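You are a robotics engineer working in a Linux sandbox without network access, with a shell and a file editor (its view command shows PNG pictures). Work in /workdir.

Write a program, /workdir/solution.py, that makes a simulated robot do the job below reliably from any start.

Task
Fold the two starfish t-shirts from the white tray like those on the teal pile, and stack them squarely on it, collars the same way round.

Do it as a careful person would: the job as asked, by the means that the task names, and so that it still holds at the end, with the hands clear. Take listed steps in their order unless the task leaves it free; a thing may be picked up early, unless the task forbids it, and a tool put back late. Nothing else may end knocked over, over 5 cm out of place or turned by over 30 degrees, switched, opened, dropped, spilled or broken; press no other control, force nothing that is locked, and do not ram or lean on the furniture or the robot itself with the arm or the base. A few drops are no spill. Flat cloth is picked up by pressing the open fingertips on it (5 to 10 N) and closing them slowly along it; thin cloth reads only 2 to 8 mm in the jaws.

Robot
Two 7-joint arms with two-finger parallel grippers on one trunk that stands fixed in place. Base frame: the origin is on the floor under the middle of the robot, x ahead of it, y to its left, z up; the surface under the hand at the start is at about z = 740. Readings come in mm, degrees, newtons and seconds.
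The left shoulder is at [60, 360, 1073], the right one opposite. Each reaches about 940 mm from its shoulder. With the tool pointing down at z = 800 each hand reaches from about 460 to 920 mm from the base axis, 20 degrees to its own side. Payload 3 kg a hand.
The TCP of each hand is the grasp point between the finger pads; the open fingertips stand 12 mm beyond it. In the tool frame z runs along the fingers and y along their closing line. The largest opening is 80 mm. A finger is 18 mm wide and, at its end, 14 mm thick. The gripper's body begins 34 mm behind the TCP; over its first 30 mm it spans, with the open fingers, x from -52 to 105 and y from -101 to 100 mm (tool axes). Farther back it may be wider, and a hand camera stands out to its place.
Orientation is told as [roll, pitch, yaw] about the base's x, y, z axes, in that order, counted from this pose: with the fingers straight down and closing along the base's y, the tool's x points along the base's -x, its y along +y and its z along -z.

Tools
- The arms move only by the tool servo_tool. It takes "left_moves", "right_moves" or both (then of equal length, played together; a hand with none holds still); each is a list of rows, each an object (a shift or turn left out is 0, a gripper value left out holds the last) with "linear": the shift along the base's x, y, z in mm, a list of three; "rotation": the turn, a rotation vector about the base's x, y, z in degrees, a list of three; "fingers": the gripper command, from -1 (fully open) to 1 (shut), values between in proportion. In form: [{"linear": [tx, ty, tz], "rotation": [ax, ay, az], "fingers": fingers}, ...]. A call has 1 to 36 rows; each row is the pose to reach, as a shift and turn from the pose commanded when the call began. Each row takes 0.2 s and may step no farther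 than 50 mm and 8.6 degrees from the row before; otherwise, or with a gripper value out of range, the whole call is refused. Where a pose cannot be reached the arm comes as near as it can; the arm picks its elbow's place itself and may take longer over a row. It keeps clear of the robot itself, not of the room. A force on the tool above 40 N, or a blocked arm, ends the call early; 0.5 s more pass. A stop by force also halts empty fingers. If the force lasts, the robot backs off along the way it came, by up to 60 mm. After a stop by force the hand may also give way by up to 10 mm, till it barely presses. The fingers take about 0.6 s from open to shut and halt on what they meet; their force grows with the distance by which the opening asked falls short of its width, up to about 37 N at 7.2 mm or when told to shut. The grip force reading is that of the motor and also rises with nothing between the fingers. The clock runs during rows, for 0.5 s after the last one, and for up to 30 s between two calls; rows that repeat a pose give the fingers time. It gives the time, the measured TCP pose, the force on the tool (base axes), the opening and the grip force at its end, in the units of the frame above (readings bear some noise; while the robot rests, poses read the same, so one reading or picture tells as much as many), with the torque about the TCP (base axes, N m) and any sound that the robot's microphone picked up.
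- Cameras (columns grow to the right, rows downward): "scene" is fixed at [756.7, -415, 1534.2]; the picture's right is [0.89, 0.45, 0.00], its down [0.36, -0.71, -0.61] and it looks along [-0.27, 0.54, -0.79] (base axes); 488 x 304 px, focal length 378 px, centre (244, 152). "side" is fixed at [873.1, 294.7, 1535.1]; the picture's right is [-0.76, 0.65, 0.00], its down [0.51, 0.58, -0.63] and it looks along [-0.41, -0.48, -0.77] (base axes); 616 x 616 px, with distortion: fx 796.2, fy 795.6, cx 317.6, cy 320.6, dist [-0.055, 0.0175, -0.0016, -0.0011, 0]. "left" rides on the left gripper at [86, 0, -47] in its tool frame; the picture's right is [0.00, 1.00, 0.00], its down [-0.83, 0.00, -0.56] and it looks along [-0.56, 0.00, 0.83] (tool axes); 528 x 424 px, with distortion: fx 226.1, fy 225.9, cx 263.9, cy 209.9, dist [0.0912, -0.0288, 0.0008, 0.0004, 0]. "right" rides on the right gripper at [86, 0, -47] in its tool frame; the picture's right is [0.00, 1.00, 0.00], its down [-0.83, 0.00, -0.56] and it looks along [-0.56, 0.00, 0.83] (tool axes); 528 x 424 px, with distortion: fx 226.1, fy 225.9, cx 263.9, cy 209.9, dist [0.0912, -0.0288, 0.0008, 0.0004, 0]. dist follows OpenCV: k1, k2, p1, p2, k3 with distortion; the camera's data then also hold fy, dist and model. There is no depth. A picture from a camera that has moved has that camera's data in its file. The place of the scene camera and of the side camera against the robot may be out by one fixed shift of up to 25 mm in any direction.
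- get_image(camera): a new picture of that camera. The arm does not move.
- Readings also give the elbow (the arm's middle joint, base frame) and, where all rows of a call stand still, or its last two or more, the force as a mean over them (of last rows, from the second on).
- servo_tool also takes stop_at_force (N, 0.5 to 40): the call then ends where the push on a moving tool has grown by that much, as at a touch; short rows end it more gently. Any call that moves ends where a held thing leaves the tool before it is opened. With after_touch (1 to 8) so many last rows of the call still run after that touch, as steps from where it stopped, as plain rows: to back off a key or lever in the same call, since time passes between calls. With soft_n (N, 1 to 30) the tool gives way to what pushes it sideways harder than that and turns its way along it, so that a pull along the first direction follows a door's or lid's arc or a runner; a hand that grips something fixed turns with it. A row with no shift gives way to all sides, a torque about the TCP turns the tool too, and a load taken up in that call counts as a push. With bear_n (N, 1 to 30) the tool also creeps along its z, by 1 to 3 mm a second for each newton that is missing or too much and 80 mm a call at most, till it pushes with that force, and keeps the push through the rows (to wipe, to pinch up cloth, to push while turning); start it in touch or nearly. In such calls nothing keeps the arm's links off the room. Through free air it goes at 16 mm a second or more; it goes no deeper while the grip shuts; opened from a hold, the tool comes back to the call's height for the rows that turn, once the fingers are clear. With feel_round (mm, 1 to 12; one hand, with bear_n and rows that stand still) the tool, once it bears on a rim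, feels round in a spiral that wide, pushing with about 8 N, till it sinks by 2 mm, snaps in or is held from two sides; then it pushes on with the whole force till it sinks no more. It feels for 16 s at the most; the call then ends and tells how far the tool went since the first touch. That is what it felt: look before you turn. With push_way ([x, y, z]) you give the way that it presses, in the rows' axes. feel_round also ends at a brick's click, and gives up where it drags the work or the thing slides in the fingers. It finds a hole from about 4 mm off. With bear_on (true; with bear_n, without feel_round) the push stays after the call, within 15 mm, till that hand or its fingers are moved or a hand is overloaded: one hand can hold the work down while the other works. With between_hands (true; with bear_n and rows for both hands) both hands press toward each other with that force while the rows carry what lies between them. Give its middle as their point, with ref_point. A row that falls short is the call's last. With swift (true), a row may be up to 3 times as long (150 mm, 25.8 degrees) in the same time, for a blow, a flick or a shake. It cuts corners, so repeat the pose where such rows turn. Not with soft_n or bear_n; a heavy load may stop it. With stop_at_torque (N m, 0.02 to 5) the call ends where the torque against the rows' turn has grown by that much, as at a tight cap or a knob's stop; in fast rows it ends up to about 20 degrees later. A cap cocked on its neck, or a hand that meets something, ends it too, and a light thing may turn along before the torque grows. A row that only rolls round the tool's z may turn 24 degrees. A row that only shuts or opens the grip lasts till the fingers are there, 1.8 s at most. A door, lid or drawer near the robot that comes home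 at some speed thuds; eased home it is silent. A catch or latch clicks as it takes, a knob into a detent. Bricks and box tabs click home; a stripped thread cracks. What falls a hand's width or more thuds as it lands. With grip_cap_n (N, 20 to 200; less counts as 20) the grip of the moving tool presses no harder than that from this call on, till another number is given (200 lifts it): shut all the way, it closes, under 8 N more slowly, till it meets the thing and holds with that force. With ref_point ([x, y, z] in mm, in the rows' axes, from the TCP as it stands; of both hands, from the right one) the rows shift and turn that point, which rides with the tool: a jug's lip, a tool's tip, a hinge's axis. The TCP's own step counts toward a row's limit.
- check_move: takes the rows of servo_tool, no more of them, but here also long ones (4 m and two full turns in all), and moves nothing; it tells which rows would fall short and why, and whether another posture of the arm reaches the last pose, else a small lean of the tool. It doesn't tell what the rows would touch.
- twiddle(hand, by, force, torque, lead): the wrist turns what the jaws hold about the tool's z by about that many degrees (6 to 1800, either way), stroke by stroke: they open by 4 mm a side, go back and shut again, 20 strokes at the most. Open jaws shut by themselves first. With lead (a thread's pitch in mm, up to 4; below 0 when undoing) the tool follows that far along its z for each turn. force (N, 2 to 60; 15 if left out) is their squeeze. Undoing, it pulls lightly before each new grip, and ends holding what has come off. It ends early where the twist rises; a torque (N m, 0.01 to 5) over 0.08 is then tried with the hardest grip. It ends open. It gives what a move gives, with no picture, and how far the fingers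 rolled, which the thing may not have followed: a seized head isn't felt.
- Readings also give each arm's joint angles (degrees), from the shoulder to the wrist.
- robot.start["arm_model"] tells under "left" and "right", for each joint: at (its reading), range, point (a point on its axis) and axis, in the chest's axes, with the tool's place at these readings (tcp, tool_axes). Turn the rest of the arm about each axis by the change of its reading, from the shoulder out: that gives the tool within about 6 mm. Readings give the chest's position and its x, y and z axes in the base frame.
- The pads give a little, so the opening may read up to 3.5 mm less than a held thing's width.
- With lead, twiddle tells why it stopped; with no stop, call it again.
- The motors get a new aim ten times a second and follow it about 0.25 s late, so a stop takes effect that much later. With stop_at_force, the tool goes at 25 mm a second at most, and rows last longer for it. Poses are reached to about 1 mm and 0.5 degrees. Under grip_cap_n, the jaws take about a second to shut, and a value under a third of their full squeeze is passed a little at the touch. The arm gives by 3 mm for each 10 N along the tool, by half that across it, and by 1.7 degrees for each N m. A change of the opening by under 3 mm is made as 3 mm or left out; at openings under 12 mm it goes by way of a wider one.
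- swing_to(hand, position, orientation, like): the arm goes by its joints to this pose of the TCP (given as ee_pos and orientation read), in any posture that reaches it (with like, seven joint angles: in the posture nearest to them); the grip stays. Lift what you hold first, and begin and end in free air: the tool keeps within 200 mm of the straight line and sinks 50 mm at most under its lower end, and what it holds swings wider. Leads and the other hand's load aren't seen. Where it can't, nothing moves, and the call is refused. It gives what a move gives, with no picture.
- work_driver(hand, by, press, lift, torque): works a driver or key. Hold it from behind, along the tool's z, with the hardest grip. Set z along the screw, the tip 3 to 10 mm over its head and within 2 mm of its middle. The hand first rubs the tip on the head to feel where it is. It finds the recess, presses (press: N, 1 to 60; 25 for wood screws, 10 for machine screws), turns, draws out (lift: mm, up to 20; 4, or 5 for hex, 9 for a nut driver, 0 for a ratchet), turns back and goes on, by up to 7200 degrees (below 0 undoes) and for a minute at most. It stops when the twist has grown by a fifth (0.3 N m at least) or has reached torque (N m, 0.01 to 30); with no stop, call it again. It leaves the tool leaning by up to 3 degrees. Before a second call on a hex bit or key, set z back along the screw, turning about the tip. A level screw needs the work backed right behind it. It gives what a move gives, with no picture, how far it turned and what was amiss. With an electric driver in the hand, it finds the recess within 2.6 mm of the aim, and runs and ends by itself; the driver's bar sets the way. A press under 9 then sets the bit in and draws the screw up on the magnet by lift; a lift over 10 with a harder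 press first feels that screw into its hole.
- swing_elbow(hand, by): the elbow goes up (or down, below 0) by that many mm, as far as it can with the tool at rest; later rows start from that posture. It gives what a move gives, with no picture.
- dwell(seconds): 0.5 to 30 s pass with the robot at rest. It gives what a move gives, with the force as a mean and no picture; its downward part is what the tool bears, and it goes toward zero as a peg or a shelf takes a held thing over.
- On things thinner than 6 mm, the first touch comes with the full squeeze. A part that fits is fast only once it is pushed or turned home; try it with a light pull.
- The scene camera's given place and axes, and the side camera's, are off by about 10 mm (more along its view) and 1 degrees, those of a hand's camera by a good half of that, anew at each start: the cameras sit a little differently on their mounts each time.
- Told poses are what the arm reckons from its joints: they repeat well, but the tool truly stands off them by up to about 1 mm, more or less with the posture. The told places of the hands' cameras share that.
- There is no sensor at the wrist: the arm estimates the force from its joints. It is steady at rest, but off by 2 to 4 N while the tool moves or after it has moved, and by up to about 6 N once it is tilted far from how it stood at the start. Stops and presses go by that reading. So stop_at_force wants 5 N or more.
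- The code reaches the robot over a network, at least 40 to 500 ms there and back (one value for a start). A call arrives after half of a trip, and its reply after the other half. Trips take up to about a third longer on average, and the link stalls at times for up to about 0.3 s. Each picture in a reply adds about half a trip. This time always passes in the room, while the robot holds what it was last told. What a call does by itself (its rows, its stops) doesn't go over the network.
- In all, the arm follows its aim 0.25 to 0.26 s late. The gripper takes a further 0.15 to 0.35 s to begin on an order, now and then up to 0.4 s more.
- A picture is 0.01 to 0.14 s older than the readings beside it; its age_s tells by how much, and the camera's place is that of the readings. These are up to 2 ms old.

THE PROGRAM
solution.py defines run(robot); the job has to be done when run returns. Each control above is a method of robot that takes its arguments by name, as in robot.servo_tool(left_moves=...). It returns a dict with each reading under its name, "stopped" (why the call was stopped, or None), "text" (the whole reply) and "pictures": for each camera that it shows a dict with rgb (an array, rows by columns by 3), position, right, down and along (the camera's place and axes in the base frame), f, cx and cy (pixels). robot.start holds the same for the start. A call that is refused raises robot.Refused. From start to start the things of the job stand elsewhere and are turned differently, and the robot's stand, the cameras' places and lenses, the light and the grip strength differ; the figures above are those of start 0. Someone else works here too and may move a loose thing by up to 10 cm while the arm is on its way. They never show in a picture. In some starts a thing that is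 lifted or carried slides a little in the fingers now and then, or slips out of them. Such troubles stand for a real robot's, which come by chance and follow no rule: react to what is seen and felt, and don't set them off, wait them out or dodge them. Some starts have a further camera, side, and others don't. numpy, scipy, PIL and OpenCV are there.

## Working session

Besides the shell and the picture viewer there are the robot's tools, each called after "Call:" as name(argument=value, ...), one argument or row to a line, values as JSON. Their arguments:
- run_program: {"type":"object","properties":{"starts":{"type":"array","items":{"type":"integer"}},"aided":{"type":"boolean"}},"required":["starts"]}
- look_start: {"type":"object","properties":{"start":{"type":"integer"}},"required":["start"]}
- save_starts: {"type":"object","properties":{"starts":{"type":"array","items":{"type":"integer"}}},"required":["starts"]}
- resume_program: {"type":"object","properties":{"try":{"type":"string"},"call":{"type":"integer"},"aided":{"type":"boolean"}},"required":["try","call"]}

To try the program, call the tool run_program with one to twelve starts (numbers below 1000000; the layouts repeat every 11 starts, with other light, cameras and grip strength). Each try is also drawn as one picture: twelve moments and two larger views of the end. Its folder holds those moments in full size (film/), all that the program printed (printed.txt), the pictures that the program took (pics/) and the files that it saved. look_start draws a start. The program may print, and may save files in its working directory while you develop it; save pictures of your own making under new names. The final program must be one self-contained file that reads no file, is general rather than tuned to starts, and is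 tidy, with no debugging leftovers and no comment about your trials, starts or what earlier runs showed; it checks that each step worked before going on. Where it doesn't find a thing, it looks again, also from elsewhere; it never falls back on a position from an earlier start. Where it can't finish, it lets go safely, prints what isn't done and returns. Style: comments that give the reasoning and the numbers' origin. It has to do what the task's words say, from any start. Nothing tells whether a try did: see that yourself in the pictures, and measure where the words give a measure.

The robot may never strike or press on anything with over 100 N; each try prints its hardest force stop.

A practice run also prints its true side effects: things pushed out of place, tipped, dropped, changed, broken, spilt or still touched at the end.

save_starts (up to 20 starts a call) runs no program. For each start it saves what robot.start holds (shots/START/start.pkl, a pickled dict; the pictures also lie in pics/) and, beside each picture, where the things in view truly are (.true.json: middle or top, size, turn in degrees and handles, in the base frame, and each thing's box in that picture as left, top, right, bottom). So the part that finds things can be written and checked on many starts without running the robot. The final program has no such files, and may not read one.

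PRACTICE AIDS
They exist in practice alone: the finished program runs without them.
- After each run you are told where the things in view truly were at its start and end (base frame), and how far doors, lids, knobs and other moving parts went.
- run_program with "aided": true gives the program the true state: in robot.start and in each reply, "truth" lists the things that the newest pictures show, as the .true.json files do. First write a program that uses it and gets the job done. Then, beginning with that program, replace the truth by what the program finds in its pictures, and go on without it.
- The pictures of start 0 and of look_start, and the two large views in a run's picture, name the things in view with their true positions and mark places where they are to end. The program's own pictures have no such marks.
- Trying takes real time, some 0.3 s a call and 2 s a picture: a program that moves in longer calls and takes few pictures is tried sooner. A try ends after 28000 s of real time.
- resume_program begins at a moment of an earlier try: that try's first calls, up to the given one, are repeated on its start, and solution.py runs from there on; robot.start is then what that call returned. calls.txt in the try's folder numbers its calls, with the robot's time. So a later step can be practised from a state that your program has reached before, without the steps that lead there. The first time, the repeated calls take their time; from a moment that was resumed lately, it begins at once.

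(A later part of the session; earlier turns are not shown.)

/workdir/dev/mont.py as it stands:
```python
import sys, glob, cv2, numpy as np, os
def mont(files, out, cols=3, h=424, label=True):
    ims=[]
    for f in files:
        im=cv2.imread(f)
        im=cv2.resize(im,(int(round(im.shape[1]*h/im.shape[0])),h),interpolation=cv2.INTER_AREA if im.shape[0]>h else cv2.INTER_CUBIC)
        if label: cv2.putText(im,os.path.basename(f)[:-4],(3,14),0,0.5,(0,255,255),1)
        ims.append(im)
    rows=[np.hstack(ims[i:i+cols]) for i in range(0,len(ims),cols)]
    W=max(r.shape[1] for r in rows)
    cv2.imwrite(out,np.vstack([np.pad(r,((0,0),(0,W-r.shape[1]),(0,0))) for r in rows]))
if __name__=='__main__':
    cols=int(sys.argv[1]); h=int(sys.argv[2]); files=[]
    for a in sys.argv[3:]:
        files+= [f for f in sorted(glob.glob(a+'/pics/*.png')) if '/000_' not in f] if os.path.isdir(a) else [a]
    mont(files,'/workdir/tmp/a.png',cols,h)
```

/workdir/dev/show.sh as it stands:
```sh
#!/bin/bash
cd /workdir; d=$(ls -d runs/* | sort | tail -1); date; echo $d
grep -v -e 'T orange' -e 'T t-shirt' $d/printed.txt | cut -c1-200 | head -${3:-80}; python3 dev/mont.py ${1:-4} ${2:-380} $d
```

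```bash
/workdir/dev/show.sh 2 600
```

```text
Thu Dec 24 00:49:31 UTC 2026
runs/013_start5
pre        n=12 t=239.0 dt=4.2 real=5 | r [511.2, -199.0, 849.2] err=1 F=[-2.3, 0.8, -0.1] gap=45.8 
down       n=3 t=240.3 dt=1.3 real=7 | r [509.5, -199.6, 768.5] err=1 F=[-3.0, 3.2, -0.1] gap=45.8 
close      n=8 t=243.8 dt=3.5 real=65 | r [512.3, -199.5, 758.8] err=10 F=[-2.3, 1.2, 5.6] gap=3.8 
glide      n=27 t=250.6 dt=6.8 real=112 | r [373.4, -836.5, 803.9] err=2 F=[-1.3, 2.8, 0.4] gap=3.8 
   T blue t-shirt [458.0, -846.0, 800.0] [[551.0, -916.0, 775.0], [557.0, -788.0, 780.0], [478.0, -896.0, 801.0], [487.0, -806.0, 814.0]] [547.0, -835.0, 806.0] 0.24 833.0
let go     n=3 t=252.8 dt=2.2 real=23 | r [322.8, -832.2, 863.7] err=1 F=[-2.1, 1.8, 0.2] gap=44.8 
look       n=13 t=256.3 dt=3.5 real=5 | r [519.8, -842.1, 994.0] err=1 F=[-0.6, 0.6, 0.9] gap=79.8 
   T blue t-shirt [459.0, -847.0, 800.0] [[550.0, -916.0, 773.0], [557.0, -788.0, 780.0], [479.0, -897.0, 801.0], [491.0, -805.0, 811.0]] [549.0, -837.0, 798.0] 0.24 829.0
look       n=12 t=259.7 dt=3.4 real=4 | r [456.4, -708.0, 857.4] err=1 F=[1.3, 1.9, 1.9] gap=79.8 
   T blue t-shirt [459.0, -847.0, 800.0] [[550.0, -916.0, 773.0], [557.0, -788.0, 780.0], [479.0, -897.0, 801.0], [491.0, -805.0, 811.0]] [549.0, -837.0, 798.0] 0.24 829.0
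```

View /workdir/tmp/a.png

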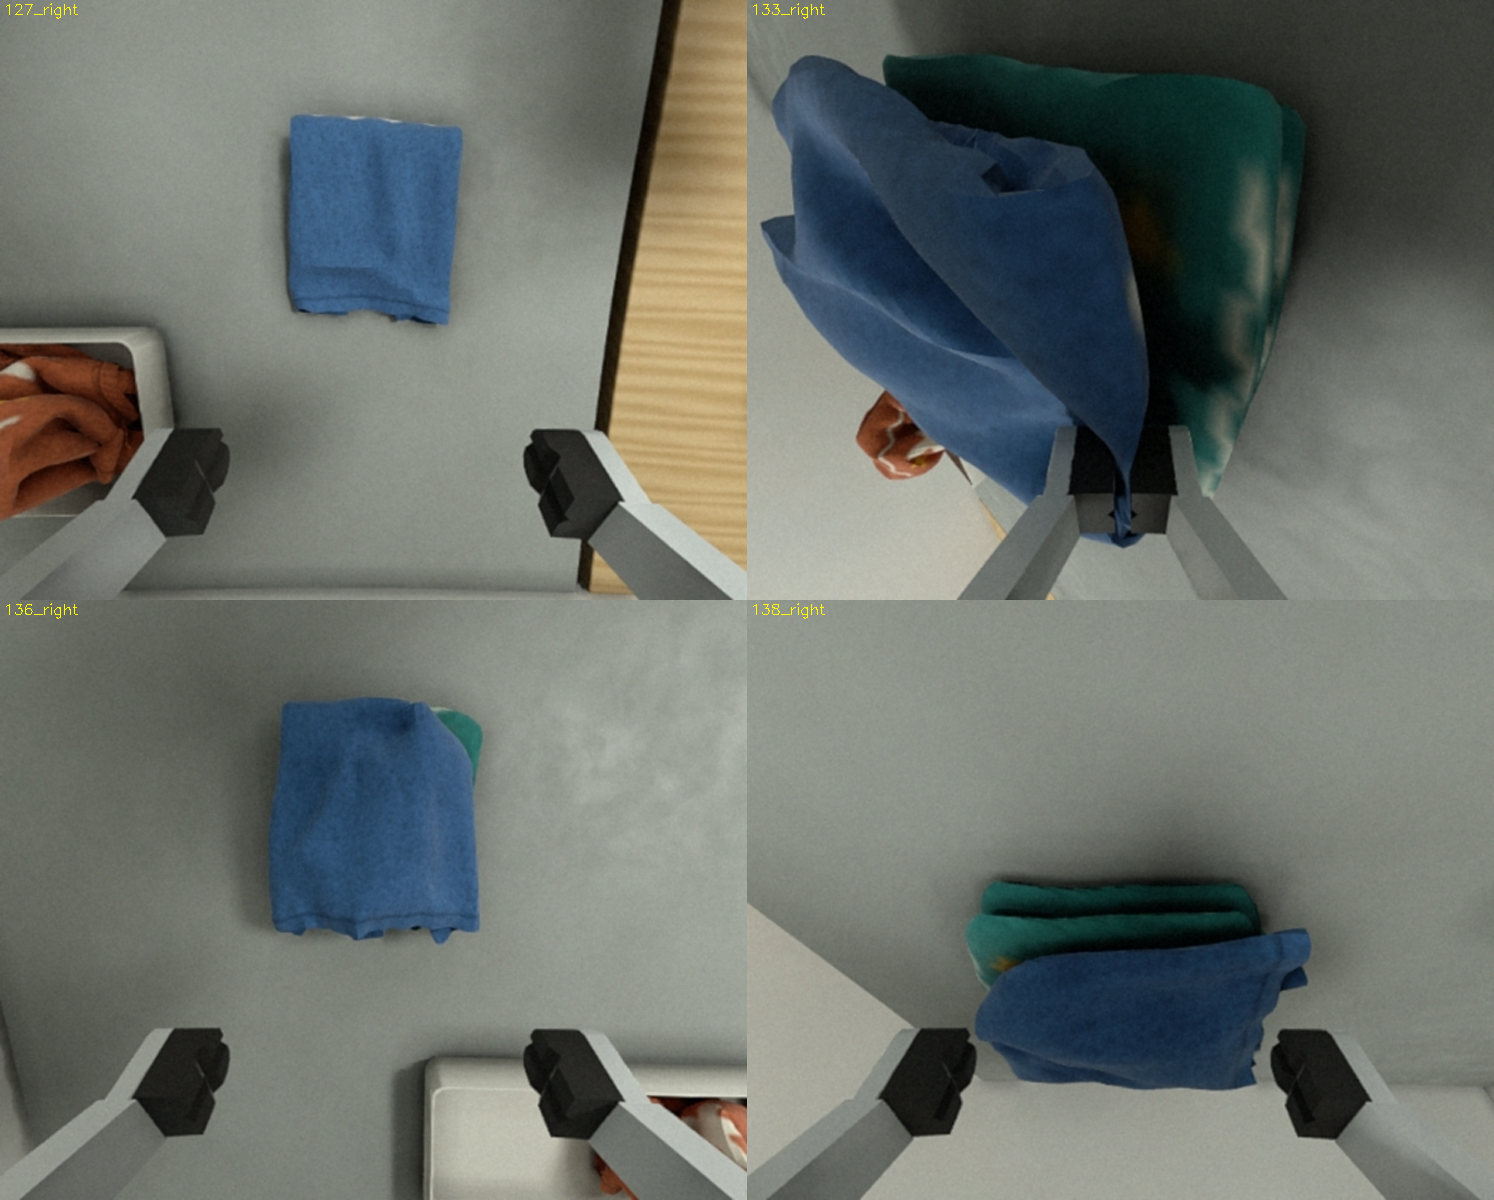

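```bash
cd /workdir; ls; ls dev runs; cat dev/lib1.py
```

```text
dev
pics
runs
shots
solution.py
start0
tmp
dev:
base.py
exp1.py
exp2.py
exp3.py
exp4.py
exp5.py
exp6.py
exp7.py
exp8.py
fit1.py
kin.py
lib1.py
lib2.py
mont.py
show.sh
vis.py

runs:
002_start1
003_start0
004_start0
005_start0
005_start1
005_start10
005_start2
005_start3
005_start4
005_start5
005_start6
005_start7
005_start8
005_start9
006_start0
006_start1
006_start2
006_start4
006_start5
006_start9
007_start5
008_start5
009_start5
010_start5
011_start5
012_start5
013_start5
import time, os
import numpy as np, cv2
from scipy import ndimage
from scipy.spatial.transform import Rotation as Rot

HANDS = ('left', 'right')
OTHER = {'left': 'right', 'right': 'left'}
SHOULDER = {'left': np.array([60., 360., 1073.]), 'right': np.array([60., -360., 1073.])}
R_DOWN = np.diag([-1.0, 1.0, -1.0])
TABLE = 740.0
TIP = 12.0
def rot_of(rpy):
    return Rot.from_euler('xyz', rpy, degrees=True).as_matrix() @ R_DOWN
def unit(v):
    v = np.asarray(v, float); return v / max(np.linalg.norm(v), 1e-9)
def heading(v): return float(np.degrees(np.arctan2(v[1], v[0])))
def way(a): return np.array([np.cos(np.radians(a)), np.sin(np.radians(a))])
def wrap(a, m=360.0): return (a + m/2) % m - m/2
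def at(xy, z): return np.array([xy[0], xy[1], z], float)

def wrist_gap(hand, p, R):
    z = R[:, 2]; q = p - 207*z - SHOULDER[hand]
    along = q @ z; across = np.linalg.norm(q - along*z)
    return np.hypot(along, across - 88)
def lean(hand, p, R, limit=700):
    out = unit((p - SHOULDER[hand])*[1, 1, 0]); axis = np.cross(out, [0, 0, 1.])
    sign = 1 if wrist_gap(hand, p, R) > 400 else -1
    for a in range(0, 100, 2):
        Q = Rot.from_rotvec(axis*a*sign, degrees=True).as_matrix() @ R
        if 240 <= wrist_gap(hand, p, Q) <= limit: break
    return Q
def jaw_yaw(hand, p, closing):
    az = heading(np.asarray(p)[:2] - SHOULDER[hand][:2])
    return az + wrap(closing - 90 - az, 180)
def fingers_for(gap): return float(np.clip(1 - gap/40.0, -1, 1))

class Arms:
    def __init__(s, robot):
        s.r = robot; s.p = {}; s.R = {}; s.sync(robot.start); s.t0 = time.time()
    def sync(s, rep):
        s.last = rep
        for h in HANDS:
            s.p[h] = np.array(rep[h+'_ee_pos'], float); s.R[h] = rot_of(rep[h+'_orientation'])
        return rep
    def yaw(s, h): return heading(-s.R[h][:, 0] if abs(s.R[h][2,0])<0.7 else np.cross(s.R[h][:,1],[0,0,1]))
    def play(s, legs, step=45, turn=8, tag='', **kw):
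        """legs: list of {hand: dict(p=, R=/yaw=, gap=)}, optional 'step', 'n'."""
        cur = {h: (s.p[h].copy(), s.R[h].copy()) for h in HANDS}
        used = [h for h in HANDS if any(h in l for l in legs)]
        rows = {h: [] for h in used}; gaps = {h: None for h in used}
        for leg in legs:
            goal = {}; n = leg.get('n', 1)
            for h in used:
                g = leg.get(h, {}); p = np.array(g.get('p', cur[h][0]), float)
                R = g['R'] if 'R' in g else lean(h, p, rot_of([0, 0, g['yaw']])) if 'yaw' in g else cur[h][1]
                rv = Rot.from_matrix(R @ cur[h][1].T).as_rotvec(degrees=True)
                goal[h] = (p, R, rv)
                n = max(n, int(np.ceil(max(np.linalg.norm(p-cur[h][0])/leg.get('step', step), np.linalg.norm(rv)/turn) - 1e-6)))
            for h in used:
                p, R, rv = goal[h]; g = leg.get(h, {})
                for i in range(1, n+1):
                    f = None
                    if 'gap' in g:
                        g0 = gaps[h] if gaps[h] is not None else s.last[h+'_finger_gap']
                        f = fingers_for(g0 + (g['gap']-g0)*i/n if g.get('slow') else g['gap'])
                    rows[h].append((cur[h][0] + (p-cur[h][0])*i/n, Rot.from_rotvec(rv*i/n, degrees=True).as_matrix() @ cur[h][1], f))
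                if 'gap' in g: gaps[h] = g['gap']
                cur[h] = (p, R)
        N = len(rows[used[0]]); base = {h: (s.p[h], s.R[h]) for h in used}
        for k in range(0, N, 36):
            args = {}
            for h in used:
                out = []
                for p, R, f in rows[h][k:k+36]:
                    row = dict(linear=(p-base[h][0]).tolist(), rotation=Rot.from_matrix(R @ base[h][1].T).as_rotvec(degrees=True).tolist())
                    if f is not None: row['fingers'] = f
                    out.append(row)
                args[h+'_moves'] = out; base[h] = rows[h][k:k+36][-1][:2]
            t = time.time(); t0 = s.last['time_s']
            rep = s.sync(s.r.servo_tool(**args, **kw))
            print(f"{tag:10s} n={len(out)} t={rep['time_s']} dt={rep['time_s']-t0:.1f} real={time.time()-t:.0f}", *[f"| {h[0]} {rep[h+'_ee_pos']} err={np.linalg.norm(s.p[h]-base[h][0]):.0f} F={rep[h+'_wrist_force']} gap={rep[h+'_finger_gap']}" for h in used], rep['stopped'] or '')
            extra = [l for l in rep['text'].split('\n') if not any(l.startswith(x) for x in ('time_s', 'left_', 'right_', 'chest', 'left joints', 'right joints'))]
            if extra: print('     >>', extra)
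            if rep['stopped']: break
        return rep
    def fly(s, legs, **kw): return s.play(legs, step=110, turn=20, swift=True, **kw)
    def pic(s, c):
        rep = s.r.get_image(camera=c); s.truth = {o['name']: o for o in rep.get('truth') or []}
        for o in rep.get('truth') or []:
            if 'own_corners' in o: print('   T', o['name'], o['centre'], o['own_corners'], o['neck'], o['lies_open'], o['top_z'])
            elif 'tray' in o['name'] and 'gift' not in o['name']: print('   T', o['name'], o['centre'], o['yaw'])
        return rep['pictures'][c]

def project(pic, P):
    Q=np.asarray(P,float)-pic['position']
    x,y,z=Q@pic['right'],Q@pic['down'],Q@pic['along']
    zz=np.maximum(z,1e-3); x=x/zz; y=y/zz
    k1,k2,p1,p2,k3=pic.get('dist',np.zeros(5))
    r2=np.minimum(x*x+y*y,2.6); g=1+k1*r2+k2*r2*r2+k3*r2**3
    xd=x*g+2*p1*x*y+p2*(r2+2*x*x); yd=y*g+p1*(r2+2*y*y)+2*p2*x*y
    u=pic['f']*xd+pic['cx']; v=pic.get('fy',pic['f'])*yd+pic['cy']
    u=np.where(z>1,u,-1e4)
    return np.stack([u,v],-1)
X0, Y0, RES = 150., -900., 2.
def ortho(pic, z=745, x0=X0, x1=1050, y0=Y0, y1=350, res=RES):
    X,Y=np.meshgrid(np.arange(x0,x1,res),np.arange(y0,y1,res),indexing='ij')
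    uv=project(pic,np.stack([X,Y,np.full_like(X,z)],-1)).astype(np.float32)
    return cv2.remap(pic['rgb'],uv[...,0],uv[...,1],cv2.INTER_LINEAR)
def cloth_points(pic, blue, edge, near, z=745):
    im = ortho(pic, z).astype(np.float32) + 4
    r, g, b = im[..., 0], im[..., 1], im[..., 2]
    m = ((b/r > 1.6) & (b/g > 1.2) & (b > 25)) if blue else ((r/g > 1.55) & (r > 40))
    m[:, int((edge+150-Y0)/RES):] = False
    m = ndimage.binary_fill_holes(ndimage.binary_opening(m, iterations=1))
    lab, n = ndimage.label(m)
    best = None
    for k in range(1, n+1):
        P = np.argwhere(lab == k)*RES + [X0, Y0]
        if len(P) < 300: continue
        d = np.linalg.norm(P - near, axis=1).min()
        if best is None or d < best[0]: best = (d, P)
    return None if best is None else best[1]
def look_pose(hand, target, height, yaw=0., pitch=22.):
    R = rot_of([0, pitch, yaw])
    cam = at(target, TABLE + height)
    return dict(p=cam - R @ np.array([86., 0, -47.]), R=R)
```

```bash
cd /workdir; cat dev/fit1.py dev/lib2.py dev/kin.py; cat dev/show.sh
```

```text
from scipy.optimize import minimize
HALF = np.array([(0,-12),(75,-10),(146,-5),(143,212),(153,203),(216,260),(185,298),(150,322),(118,333),(50,357),(42,368),(25,357),(0,354)], float)
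OUTLINE = np.vstack([HALF, (HALF*[-1, 1])[-2:0:-1]])
def frame_pts(pose, P):
    u = way(pose[2]); v = way(pose[2] + 90)
    P = np.asarray(P, float)
    return np.array(pose[:2]) + P[..., :1]*v + (P[..., 1:] - 180)*u
def fit_flat(P, outline=OUTLINE, angles=range(0, 360, 10)):
    o = P.min(0) - 150; M = np.zeros((400, 400), np.uint8); ij = ((P - o)/RES).astype(int); M[ij[:, 0], ij[:, 1]] = 1
    def iou(pose):
        T = np.zeros_like(M); cv2.fillPoly(T, [(((frame_pts(pose, outline) - o)/RES)[:, ::-1]*16).astype(np.int32)], 1, shift=4)
        i = np.count_nonzero(T & M); return i/(np.count_nonzero(T) + len(P) - i)
    c = P.mean(0)
    a = max(angles, key=lambda a: iou([*c, a]))
    x0 = np.array([*c, a])
    r = minimize(lambda x: -iou(x), x0, method='Nelder-Mead', options=dict(initial_simplex=np.vstack([x0, x0 + np.diag([12, 12, 5])]), xatol=.3))
    return r.x, -r.fun
def tipped(R, d, a):
    """R leaned by a degrees so that the fingertips point toward the level direction d"""
    return Rot.from_rotvec(np.cross(at(unit(d), 0), [0, 0, 1.])*a, degrees=True).as_matrix() @ R
def pinch(A, goals, gap=30, rise=8, hover=830, n=4):
    A.play([{h: dict(p=at(g[0], hover), R=g[1], gap=gap) for h, g in goals.items()},
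            {h: dict(p=at(g[0], TABLE+TIP+rise)) for h, g in goals.items()}], tag='down')
    A.play([{'n': n, **{h: {} for h in goals}}, {h: dict(gap=0) for h in goals}], bear_n=7, tag='close')

def look(A, c, h=480):
    A.play([{'left': dict(p=[420, 130, 950], yaw=-45, gap=30), 'right': dict(**look_pose('right', c, h), gap=80)}], tag='look', turn=8.5, step=49)
    return A.pic('right')

def arc(A, goals, ends, z_end, height=0.75, n=8):
    legs = []
    for k in range(1, n+1):
        a = np.pi*k/n; leg = {}
        for h, (p, R) in goals.items():
            r = np.linalg.norm(ends[h] - p)/2; t = (1 - np.cos(a))/2
            q = at(p + t*(ends[h] - p), 756 + t*(z_end - 756) + height*r*np.sin(a))
            leg[h] = dict(p=q, R=lean(h, q, R, 708))
        legs.append(leg)
    A.play(legs, tag='arc', step=49)

def let_go(A, hands, gap=30, up=80):
    A.play([{h: dict(gap=gap) for h in hands}, {h: dict(p=A.p[h]+[0, 0, up]) for h in hands}], tag='let go')
Y = lambda a: rot_of([0, 0, a])

def check(A, poses):
    args = {}
    for leg in poses:
        for h, (p, R) in leg.items():
            args.setdefault(h+'_moves', []).append(dict(linear=(p-A.p[h]).tolist(), rotation=Rot.from_matrix(R @ A.R[h].T).as_rotvec(degrees=True).tolist()))
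    t = A.r.check_move(**args)['text']; print('check:', t[:300]); return 'every row is in reach' in t
from scipy.interpolate import PchipInterpolator
def glide(A, h, keys, tag='glide'):
    """keys: (time, position, yaw, tilt toward heading yaw+off)"""
    T = [k[0] for k in keys]; f = PchipInterpolator(T, np.array([[*k[1], k[2], k[3]] for k in keys]))
    legs = []
    for t in np.arange(0.2, T[-1] + .01, .2):
        x = f(t); legs.append({h: dict(p=x[:3], R=tipped(Y(x[3]), way(x[3] - 90), x[4]))})
    return A.play(legs, step=149, turn=25, swift=True, tag=tag)
def arm_capsules(hand, p, R):
    """(start, end, radius) of the links, with the elbow above the line shoulder-wrist"""
    S = SHOULDER[hand]; z = R[:, 2]
    top = p - 207*z
    out = top - S; out = unit(out - (out @ z)*z)
    W = top - 88*out
    d = min(np.linalg.norm(W - S), 719.); u = unit(W - S)
    a = (327**2 - 393**2 + d*d)/(2*d)
    E = S + a*u + np.sqrt(max(327**2 - a*a, 0))*unit(np.array([0, 0, 1.]) - u[2]*u)
    T = lambda x, y, zz: p + R @ np.array([x, y, zz], float)
    side = np.cross(z, out)
    return [(S - [0, 0, 330], S, 85), (S, E, 85), (E, W, 75), (W - 45*side, W + 45*side, 70), (top - 20*z, T(0, 0, -120), 55),
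            (T(0, -70, -65), T(0, 70, -65), 35), (T(-20, 0, -70), T(82, 0, -55), 32), (T(0, -20, 0), T(0, 20, 0), 15)]
def seg_gap(A, B):
    t = np.linspace(0, 1, 9)[:, None]
    best = 1e9
    for a0, a1, ra in A:
        P = a0 + t*(a1 - a0)
        for b0, b1, rb in B:
            d = b1 - b0; s = np.clip((P - b0) @ d/(d @ d), 0, 1)
            best = min(best, np.linalg.norm(P - b0 - s[:, None]*d, axis=1).min() - ra - rb)
    return best
def clearance(pl, Rl, pr, Rr):
    return seg_gap(arm_capsules('left', pl, Rl), arm_capsules('right', pr, Rr))
#!/bin/bash
cd /workdir; d=$(ls -d runs/* | sort | tail -1); date; echo $d
grep -v -e 'T orange' -e 'T t-shirt' $d/printed.txt | cut -c1-200 | head -${3:-80}; python3 dev/mont.py ${1:-4} ${2:-380} $d
```

```bash
cd /workdir; for f in dev/exp1.py dev/exp2.py dev/exp3.py; do echo "#### $f"; cat $f; done
```

```text
#### dev/exp1.py
def pinch(A, goals, mode, gap=45, sink=1.0):
    """goals: {hand: (xy, closing heading)}"""
    yaws = {h: jaw_yaw(h, g[0], g[1]) for h, g in goals.items()}
    A.fly([{h: dict(p=at(g[0], 840), yaw=yaws[h], gap=gap) for h, g in goals.items()}], tag='hover')
    if mode == 'pos':
        z = TABLE + TIP - sink
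        A.play([{h: dict(p=at(g[0], z+12), yaw=yaws[h]) for h, g in goals.items()},
                {'n': 2, **{h: dict(p=at(g[0], z)) for h, g in goals.items()}}], tag='down')
        A.play([{'n': 6, **{h: dict(gap=0, slow=True) for h in goals}}, {'n': 2}], tag='close')
    else:
        A.play([{h: dict(p=at(g[0], TABLE+TIP+10), yaw=yaws[h]) for h, g in goals.items()}], tag='down')
        A.play([{'n': 3, **{h: {} for h in goals}}, {'n': 6, **{h: dict(gap=0, slow=True) for h in goals}}, {'n': 2}], bear_n=7, tag='close')
    return yaws

def run(robot):
    print(os.getcwd())
    A = Arms(robot)
    T = {o['name']: o for o in robot.start['truth']}
    edge = T['blue gift tray']['centre'][1] - 290
    tray = T['t-shirt tray']; tc = np.array(tray['centre'][:2]); ta = tray['yaw'] + 90
    variant = int(round(abs(tc[1]))) % 2
    mode = ['pos', 'bear'][variant]
    print('edge', edge, 'mode', mode)
    cy = min(-100, edge - 230)
    # slide the tray
    g = tc + 95*way(ta) + 93*way(ta-90)
    A.fly([{'right': dict(p=at(g, 900), yaw=ta, gap=40), 'left': dict(p=[450, 200, 1100], yaw=0)}], tag='tray')
    A.play([{'right': dict(p=at(g, 772))}, {'n': 4, 'right': dict(gap=0)}], tag='tray')
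    legs = []
    for c, a in (((tc[0], edge-480), ta), ((650, edge-600), -45), ((800, edge-660), -90)):
        legs.append({'right': dict(p=at(np.array(c) + 95*way(a) + 93*way(a-90), 773), yaw=a)})
    A.play(legs, tag='slide')
    A.play([{'n': 3, 'right': dict(gap=40)}, {'right': dict(p=A.p['right']+[0, 0, 130])}], tag='off')
    # pick blue
    b = np.array(T['blue t-shirt']['centre'][:2]) - [15, 0]
    yw = jaw_yaw('right', b, heading(b-SHOULDER['right'][:2])+90)
    A.fly([{'right': dict(p=at(b, 930), yaw=yw, gap=50)}], tag='blue')
    A.play([{'right': dict(p=at(b, 812), yaw=yw)}, {'n': 5, 'right': dict(gap=0)}], tag='blue')
    A.pic('right')
    holder = 'right'; hy = {'right': 0.}
    for it, length in enumerate((380, 560)):
        free = OTHER[holder]; side = -1 if holder == 'right' else 1
        spot = np.array([480., cy - side*60])
        A.play([{holder: dict(p=A.p[holder]+[0, 0, 120], yaw=hy[holder])},
                {holder: dict(p=at(spot, TABLE+length+30), yaw=hy[holder]),
                 free: dict(p=at(spot - [0, side*380], 1050), R=rot_of([0, -25, side*75]), gap=80)}], tag='lift')
        A.pic(free)
        A.play([{holder: dict(p=at(spot + [0, side*30], TABLE+length-130), yaw=hy[holder])},
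                {holder: dict(p=at(spot + [0, side*280], TABLE+length-270), yaw=hy[holder]),
                 free: look_pose(free, spot - [0, side*60], 420, side*60, 15)}], tag='lay')
        pic = A.pic(free)
        P = cloth_points(pic, True, edge, spot)
        d = unit(spot - A.p[holder][:2]); s = P @ d
        tip = P[s > s.max() - 6].mean(0)
        inner = P[np.linalg.norm(P - tip, axis=1) < 50].mean(0)
        u = unit(inner - tip); gp = tip + 18*u
        print('tip', tip, 'grip', gp)
        hy.update(pinch(A, {free: (gp, heading(u))}, mode))
        if it == 0:
            A.play([{'n': 4, holder: dict(gap=60), free: dict(p=A.p[free]+[0, 0, 30])},
                    {holder: dict(p=A.p[holder]+[0, side*80, 150])}], tag='let go')
            holder = free
    # stretch
    mid = np.array([700., cy]); 
    mid = np.array([600., cy])
    A.play([{free: dict(p=A.p[free]+[0, 0, 100])}, {'left': dict(p=at(mid+[0, 190], 1150), yaw=hy['left']), 'right': dict(p=at(mid-[0, 190], 1150), yaw=hy['right'])}], tag='up')
    A.pic('side'); A.pic('left')
    A.play([{'left': dict(p=at(mid+[0, 330], 1150)), 'right': dict(p=at(mid-[0, 330], 1150))}], step=10, stop_at_force=6, tag='stretch')
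    A.pic('side'); A.pic('left')
    half = (A.p['left'][1] - A.p['right'][1])/2 - 8
    print('span', 2*half+16)
    def both(x, z): return {'left': dict(p=[x, cy+half, z], yaw=hy['left']), 'right': dict(p=[x, cy-half, z], yaw=hy['right'])}
    A.play([both(330, 1100), both(360, 960), both(500, 830), both(680, 775)], tag='lay')
    A.play([{'n': 4, 'left': dict(gap=40), 'right': dict(gap=40)}, {h: dict(p=A.p[h]+[0, 0, 100]) for h in HANDS}], tag='let go')
    A.fly([{'left': dict(p=[450, 250, 1100], yaw=0, gap=80), 'right': dict(**look_pose('right', [520, cy], 520), gap=80)}], tag='look')
    A.pic('right')
    C = np.array(A.truth['blue t-shirt']['own_corners'])[2:, :2]; cen = np.array(A.truth['blue t-shirt']['centre'][:2])
    if C[0, 1] < C[1, 1]: C = C[::-1]
    goals = {}
    for h, c in zip(HANDS, C):
        u = unit(cen - c); goals[h] = (c + 15*u, heading(u))
    hy = pinch(A, goals, mode)
    A.play([{h: dict(p=A.p[h]+[0, 0, 100]) for h in HANDS}, {'left': dict(p=at(mid+[0, 170], 1200), yaw=hy['left']), 'right': dict(p=at(mid-[0, 170], 1200), yaw=hy['right'])}], tag='up')
    A.play([{'left': dict(p=at(mid+[0, 330], 1200)), 'right': dict(p=at(mid-[0, 330], 1200))}], step=10, stop_at_force=6, tag='stretch')
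    A.pic('side'); A.pic('left')
    half = (A.p['left'][1] - A.p['right'][1])/2 - 8
    print('span', 2*half+16)
    A.play([both(300, 1170), both(330, 1030), both(500, 860), both(700, 770)], tag='lay')
    A.play([{'n': 4, 'left': dict(gap=40), 'right': dict(gap=40)}, {h: dict(p=A.p[h]+[0, 0, 100]) for h in HANDS}], tag='let go')
    A.fly([{'left': dict(p=[450, 250, 1100], yaw=0, gap=80), 'right': dict(**look_pose('right', [520, cy], 520), gap=80)}], tag='look')
    A.pic('right')
#### dev/exp2.py
def near_yaw(h, p, yaw):
    az = heading(np.asarray(p)[:2] - SHOULDER[h][:2]) + (-45 if h == 'left' else 45)
    return az + wrap(yaw - az)

def pinch(A, goals, gap=30, rise=10, **kw):
    """goals: {hand: (xy, yaw)}"""
    A.play([{h: dict(p=at(g[0], 860), yaw=g[1], gap=gap) for h, g in goals.items()},
            {h: dict(p=at(g[0], TABLE+TIP+rise), yaw=g[1]) for h, g in goals.items()}], tag='down')
    A.play([{'n': 3, **{h: {} for h in goals}}, {h: dict(gap=0) for h in goals}], bear_n=7, tag='close', **kw)

def pair_goals(P, Q):
    if P[1] < Q[1]: P, Q = Q, P
    a = heading(P - Q)
    return {'left': (P, a + 180 - 360*(a > 0)), 'right': (Q, a)}

def hang_lay(A, goals, cy, depth, sign, x_end, more=120):
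    P, Q = goals['left'][0], goals['right'][0]
    half = np.linalg.norm(P - Q)/2
    z = TABLE + depth + 25
    x0 = x_end - sign*(depth - 20)
    def both(x, z): return {'left': dict(p=[x, cy+half, z], yaw=-90), 'right': dict(p=[x, cy-half, z], yaw=90)}
    A.play([{h: dict(p=A.p[h]+[0, 0, 120]) for h in HANDS}, both(x0, z)], tag='up')
    A.pic('left')
    h0 = half; half += more/2
    A.play([both(x0, z)], step=5, stop_at_force=5, tag='stretch')
    A.pic('side')
    f = (A.last['right_wrist_force'][1] - A.last['left_wrist_force'][1])/2
    half = (A.p['left'][1] - A.p['right'][1])/2 - max(0, f - 1)/0.33/2
    print('span', 2*h0, '->', 2*half, 'f', f)
    A.play([both(x0 + sign*20, z-70), both(x0 + sign*0.45*depth, TABLE+0.4*depth), both(x_end - sign*60, 790), both(x_end, 765)], tag='lay')
    A.play([{'left': dict(gap=30), 'right': dict(gap=30)}, {h: dict(p=A.p[h]+[sign*10, 0, 100]) for h in HANDS}], tag='let go')

def look(A, c):
    A.play([{'left': dict(p=[450, 250, 1000], yaw=-45), 'right': dict(**look_pose('right', c, 520), gap=80)}], tag='look')
    return A.pic('right')

def run(robot):
    A = Arms(robot); edge = 50; cy = -170
    goals = pair_goals(np.array([622., 0]), np.array([492., -252]))
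    print(goals)
    pinch(A, goals)
    hang_lay(A, goals, cy, 400, 1, 690)
    pic = look(A, [520, cy])
    t = A.truth['blue t-shirt']; C = np.array(t['own_corners'])[:, :2]; N = np.array(t['neck'][:2])
    P = cloth_points(pic, True, edge, np.array(t['centre'][:2]))
    u = unit(N - C[:2].mean(0)); v = np.array([-u[1], u[0]])
    G = []
    for s in (115, -115):
        m = np.abs((P - N) @ v - s) < 4
        G.append(N + s*v + u*(((P[m] - N) @ u).max() - 6))
    # the near point goes to the left hand
    G.sort(key=lambda g: g[0])
    a = heading(G[0] - G[1])
    goals = {'left': (G[0], near_yaw('left', G[0], a + 180)), 'right': (G[1], near_yaw('right', G[1], a))}
    print(goals)
    for h in HANDS:
        print(robot.check_move(**{h+'_moves': [dict(linear=(at(goals[h][0], 760)-A.p[h]).tolist(), rotation=Rot.from_matrix(rot_of([0,0,goals[h][1]]) @ A.R[h].T).as_rotvec(degrees=True).tolist())]})['text'])
#### dev/exp3.py
def pinch(A, goals, gap=30, rise=10, hover=830):
    A.play([{h: dict(p=at(g[0], hover), yaw=g[1], gap=gap) for h, g in goals.items()},
            {h: dict(p=at(g[0], TABLE+TIP+rise), yaw=g[1]) for h, g in goals.items()}], tag='down')
    A.play([{'n': 3, **{h: {} for h in goals}}, {h: dict(gap=0) for h in goals}], bear_n=7, tag='close')

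def look(A, c, h=480):
    A.play([{'left': dict(p=[420, 150, 950], yaw=-45), 'right': dict(**look_pose('right', c, h), gap=80)}], tag='look', turn=8.5, step=49)
    return A.pic('right')

def arc(A, goals, ends, z_end, height=0.75, n=8):
    legs = []
    for k in range(1, n+1):
        a = np.pi*k/n; leg = {}
        for h, (p, yaw) in goals.items():
            r = np.linalg.norm(ends[h] - p)/2; t = (1 - np.cos(a))/2
            leg[h] = dict(p=at(p + t*(ends[h] - p), 756 + t*(z_end - 756) + height*r*np.sin(a)), yaw=yaw)
        legs.append(leg)
    A.play(legs, tag='arc', step=49)

def let_go(A, hands, gap=30, up=80):
    A.play([{'n': 2, **{h: dict(gap=gap) for h in hands}}, {h: dict(p=A.p[h]+[0, 0, up]) for h in hands}], tag='let go')

def run(robot):
    A = Arms(robot); edge = 50; th = -15.; c = np.array([505., -175.]); u = way(th); v = way(th+90)
    def relay(L, Rr, s0, s1, via):
        a = heading(Rr - L)
        pinch(A, {'left': (L, a), 'right': (Rr, (a+180) % 360)} if via else {'left': (L, th-90), 'right': (Rr, th+90)})
        half = np.linalg.norm(L - Rr)/2
        def both(s, z, w=None, t=th, cc=c):
            uu, vv = way(t), way(t+90); w = half if w is None else w
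            return {'left': dict(p=at(cc + s*uu + w*vv, z), yaw=t-90), 'right': dict(p=at(cc + s*uu - w*vv, z), yaw=t+90)}
        first = [both(0, 950, t=a+70, cc=(L+Rr)/2-[0, 60]), both(0, 1110, t=25, cc=np.array([580., -120]))] if via else [both(100, 900), both(-30, 1100)]
        A.play(first + [both(s0, 1140)], tag='up')
        A.play([both(s0, 1140, half+40)], step=4, stop_at_force=5, tag='stretch')
        f = abs((np.array(A.last['right_wrist_force']) - A.last['left_wrist_force'])[:2] @ v)/2
        half = np.linalg.norm(A.p['left'] - A.p['right'])/2 - 5
        print('span', 2*half, f)
        A.pic('side'); A.pic('left')
        k = s1 - s0
        A.play([both(s0 + .08*k, 1060), both(s0 + .46*k, 890), both(s0 + .84*k, 790), both(s1, 765)], tag='lay')
        let_go(A, HANDS)
        pic = look(A, c)
        pose, q = fit_flat(cloth_points(pic, True, edge, c)); print('fit', pose, q)
        return pose, q
    L, Rr = np.array([456., 2.]), np.array([710., -52.]); a = heading(Rr - L)
    A.play([{'right': dict(p=[690, -110, 950], yaw=85, gap=30), 'left': dict(p=[430, 130, 950], yaw=a)}], tag='pre')
    A.play([{'right': dict(p=at(Rr, 850), yaw=a+180), 'left': dict(p=at(L, 850), yaw=a)}], tag='pre')
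    pose, q = relay(L, Rr, 225, -160, True)
    if q < .93:
        pose, q = relay(frame_pts(pose, [112, 328]), frame_pts(pose, [-112, 328]), -220, 150, False)
    th = pose[2]; F = lambda x, y: frame_pts(pose, [x, y]); W = 85
    A.play([{'right': dict(p=[660, -150, 980], yaw=80, gap=30)}, {'right': dict(p=at(F(203, 262), 900), yaw=wrap(th)+180)}], tag='pre')
    for s in (1, -1):
        goals = {'left': (F(139*s, 12), wrap(th)), 'right': (F(203*s, 262), wrap(th) + 180)}
        ends = {'left': F((2*W - 139 + 7)*s, 12), 'right': F((2*W - 203 + 7)*s, 262)}
        pinch(A, goals)
        arc(A, goals, ends, 766)
        A.pic('side')
        let_go(A, HANDS)
    A.play([{'left': dict(p=[380, 50, 900], yaw=-30), 'right': dict(p=[600, -250, 1000], yaw=80)}], tag='off')
    pic = look(A, c)
    P = cloth_points(pic, True, edge, c); u = way(th); v = way(th+90)
    S, T = (P - pose[:2]) @ u + 180, (P - pose[:2]) @ v
    mid = (np.percentile(T, 1) + np.percentile(T, 99))/2; m = np.abs(T - mid) < 20
    hem, top = S[m].min(), S.max(); print('strip', np.percentile(T, [0, 1, 99, 100]), hem, top)
    goals = {'left': (F(mid, hem + 8), wrap(th) - 90)}
    A.play([{'right': dict(p=[560, -480, 1050], yaw=60), 'left': dict(p=at(goals['left'][0], 850), yaw=goals['left'][1])}], tag='pre')
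    pinch(A, goals)
    arc(A, goals, {'left': F(mid, top - 25)}, 775, n=12, height=0.65)
    A.pic('side')
    let_go(A, ['left'])
    pic = look(A, F(0, 270), 400)
    P = cloth_points(pic, True, edge, c, 755)
    S, T = (P - pose[:2]) @ u + 180, (P - pose[:2]) @ v
    mid = (np.percentile(T, 1) + np.percentile(T, 99))/2; m = np.abs(T - mid) < 20
    fold, top = S[m].min(), S.max(); print('packet', np.percentile(T, [0, 1, 99, 100]), fold, top)
    yaw = wrap(th) + 90; g = F(mid, fold + 12); length = top - fold
    pinch(A, {'right': (g, yaw)}, gap=50, rise=25, hover=850)
    A.play([{'right': dict(p=at(g + 20*u, 830))}, {'right': dict(p=at(g + 90*u, 930))}, {'right': dict(p=at(g + 150*u, 1010))}], tag='lift')
    A.pic('side'); A.pic('right')
    pc, ph = np.array([459., -843.]), -4.; d = way(ph); R0 = rot_of([0, 0, ph - 90])
    A.play([{'right': dict(p=[540, -550, 1010], yaw=(yaw + ph - 90)/2)}, {'right': dict(p=at(pc + 110*d, 1000), R=R0)}], tag='carry')
    A.pic('right')
    A.play([{'right': dict(p=at(pc + 95*d, 965), R=R0)}, {'right': dict(p=at(pc + 20*d, 915), R=tipped(R0, d, 12))},
            {'right': dict(p=at(pc - 45*d, 850), R=tipped(R0, d, 25))}, {'right': dict(p=at(pc - 80*d, 806), R=tipped(R0, d, 35))}], tag='place', step=30)
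    A.pic('right')
    A.play([{'n': 3, 'right': dict(gap=45)}, {'right': dict(p=A.p['right'] + at(-50*d, 60))}], tag='let go')
    A.play([{'right': dict(**look_pose('right', pc, 330), gap=80)}], tag='look')
    A.pic('right'); print(A.truth)
    A.play([{'right': look_pose('right', pc + [-60, 220], 150, -75, 0)}], tag='look')
    A.pic('right')
```

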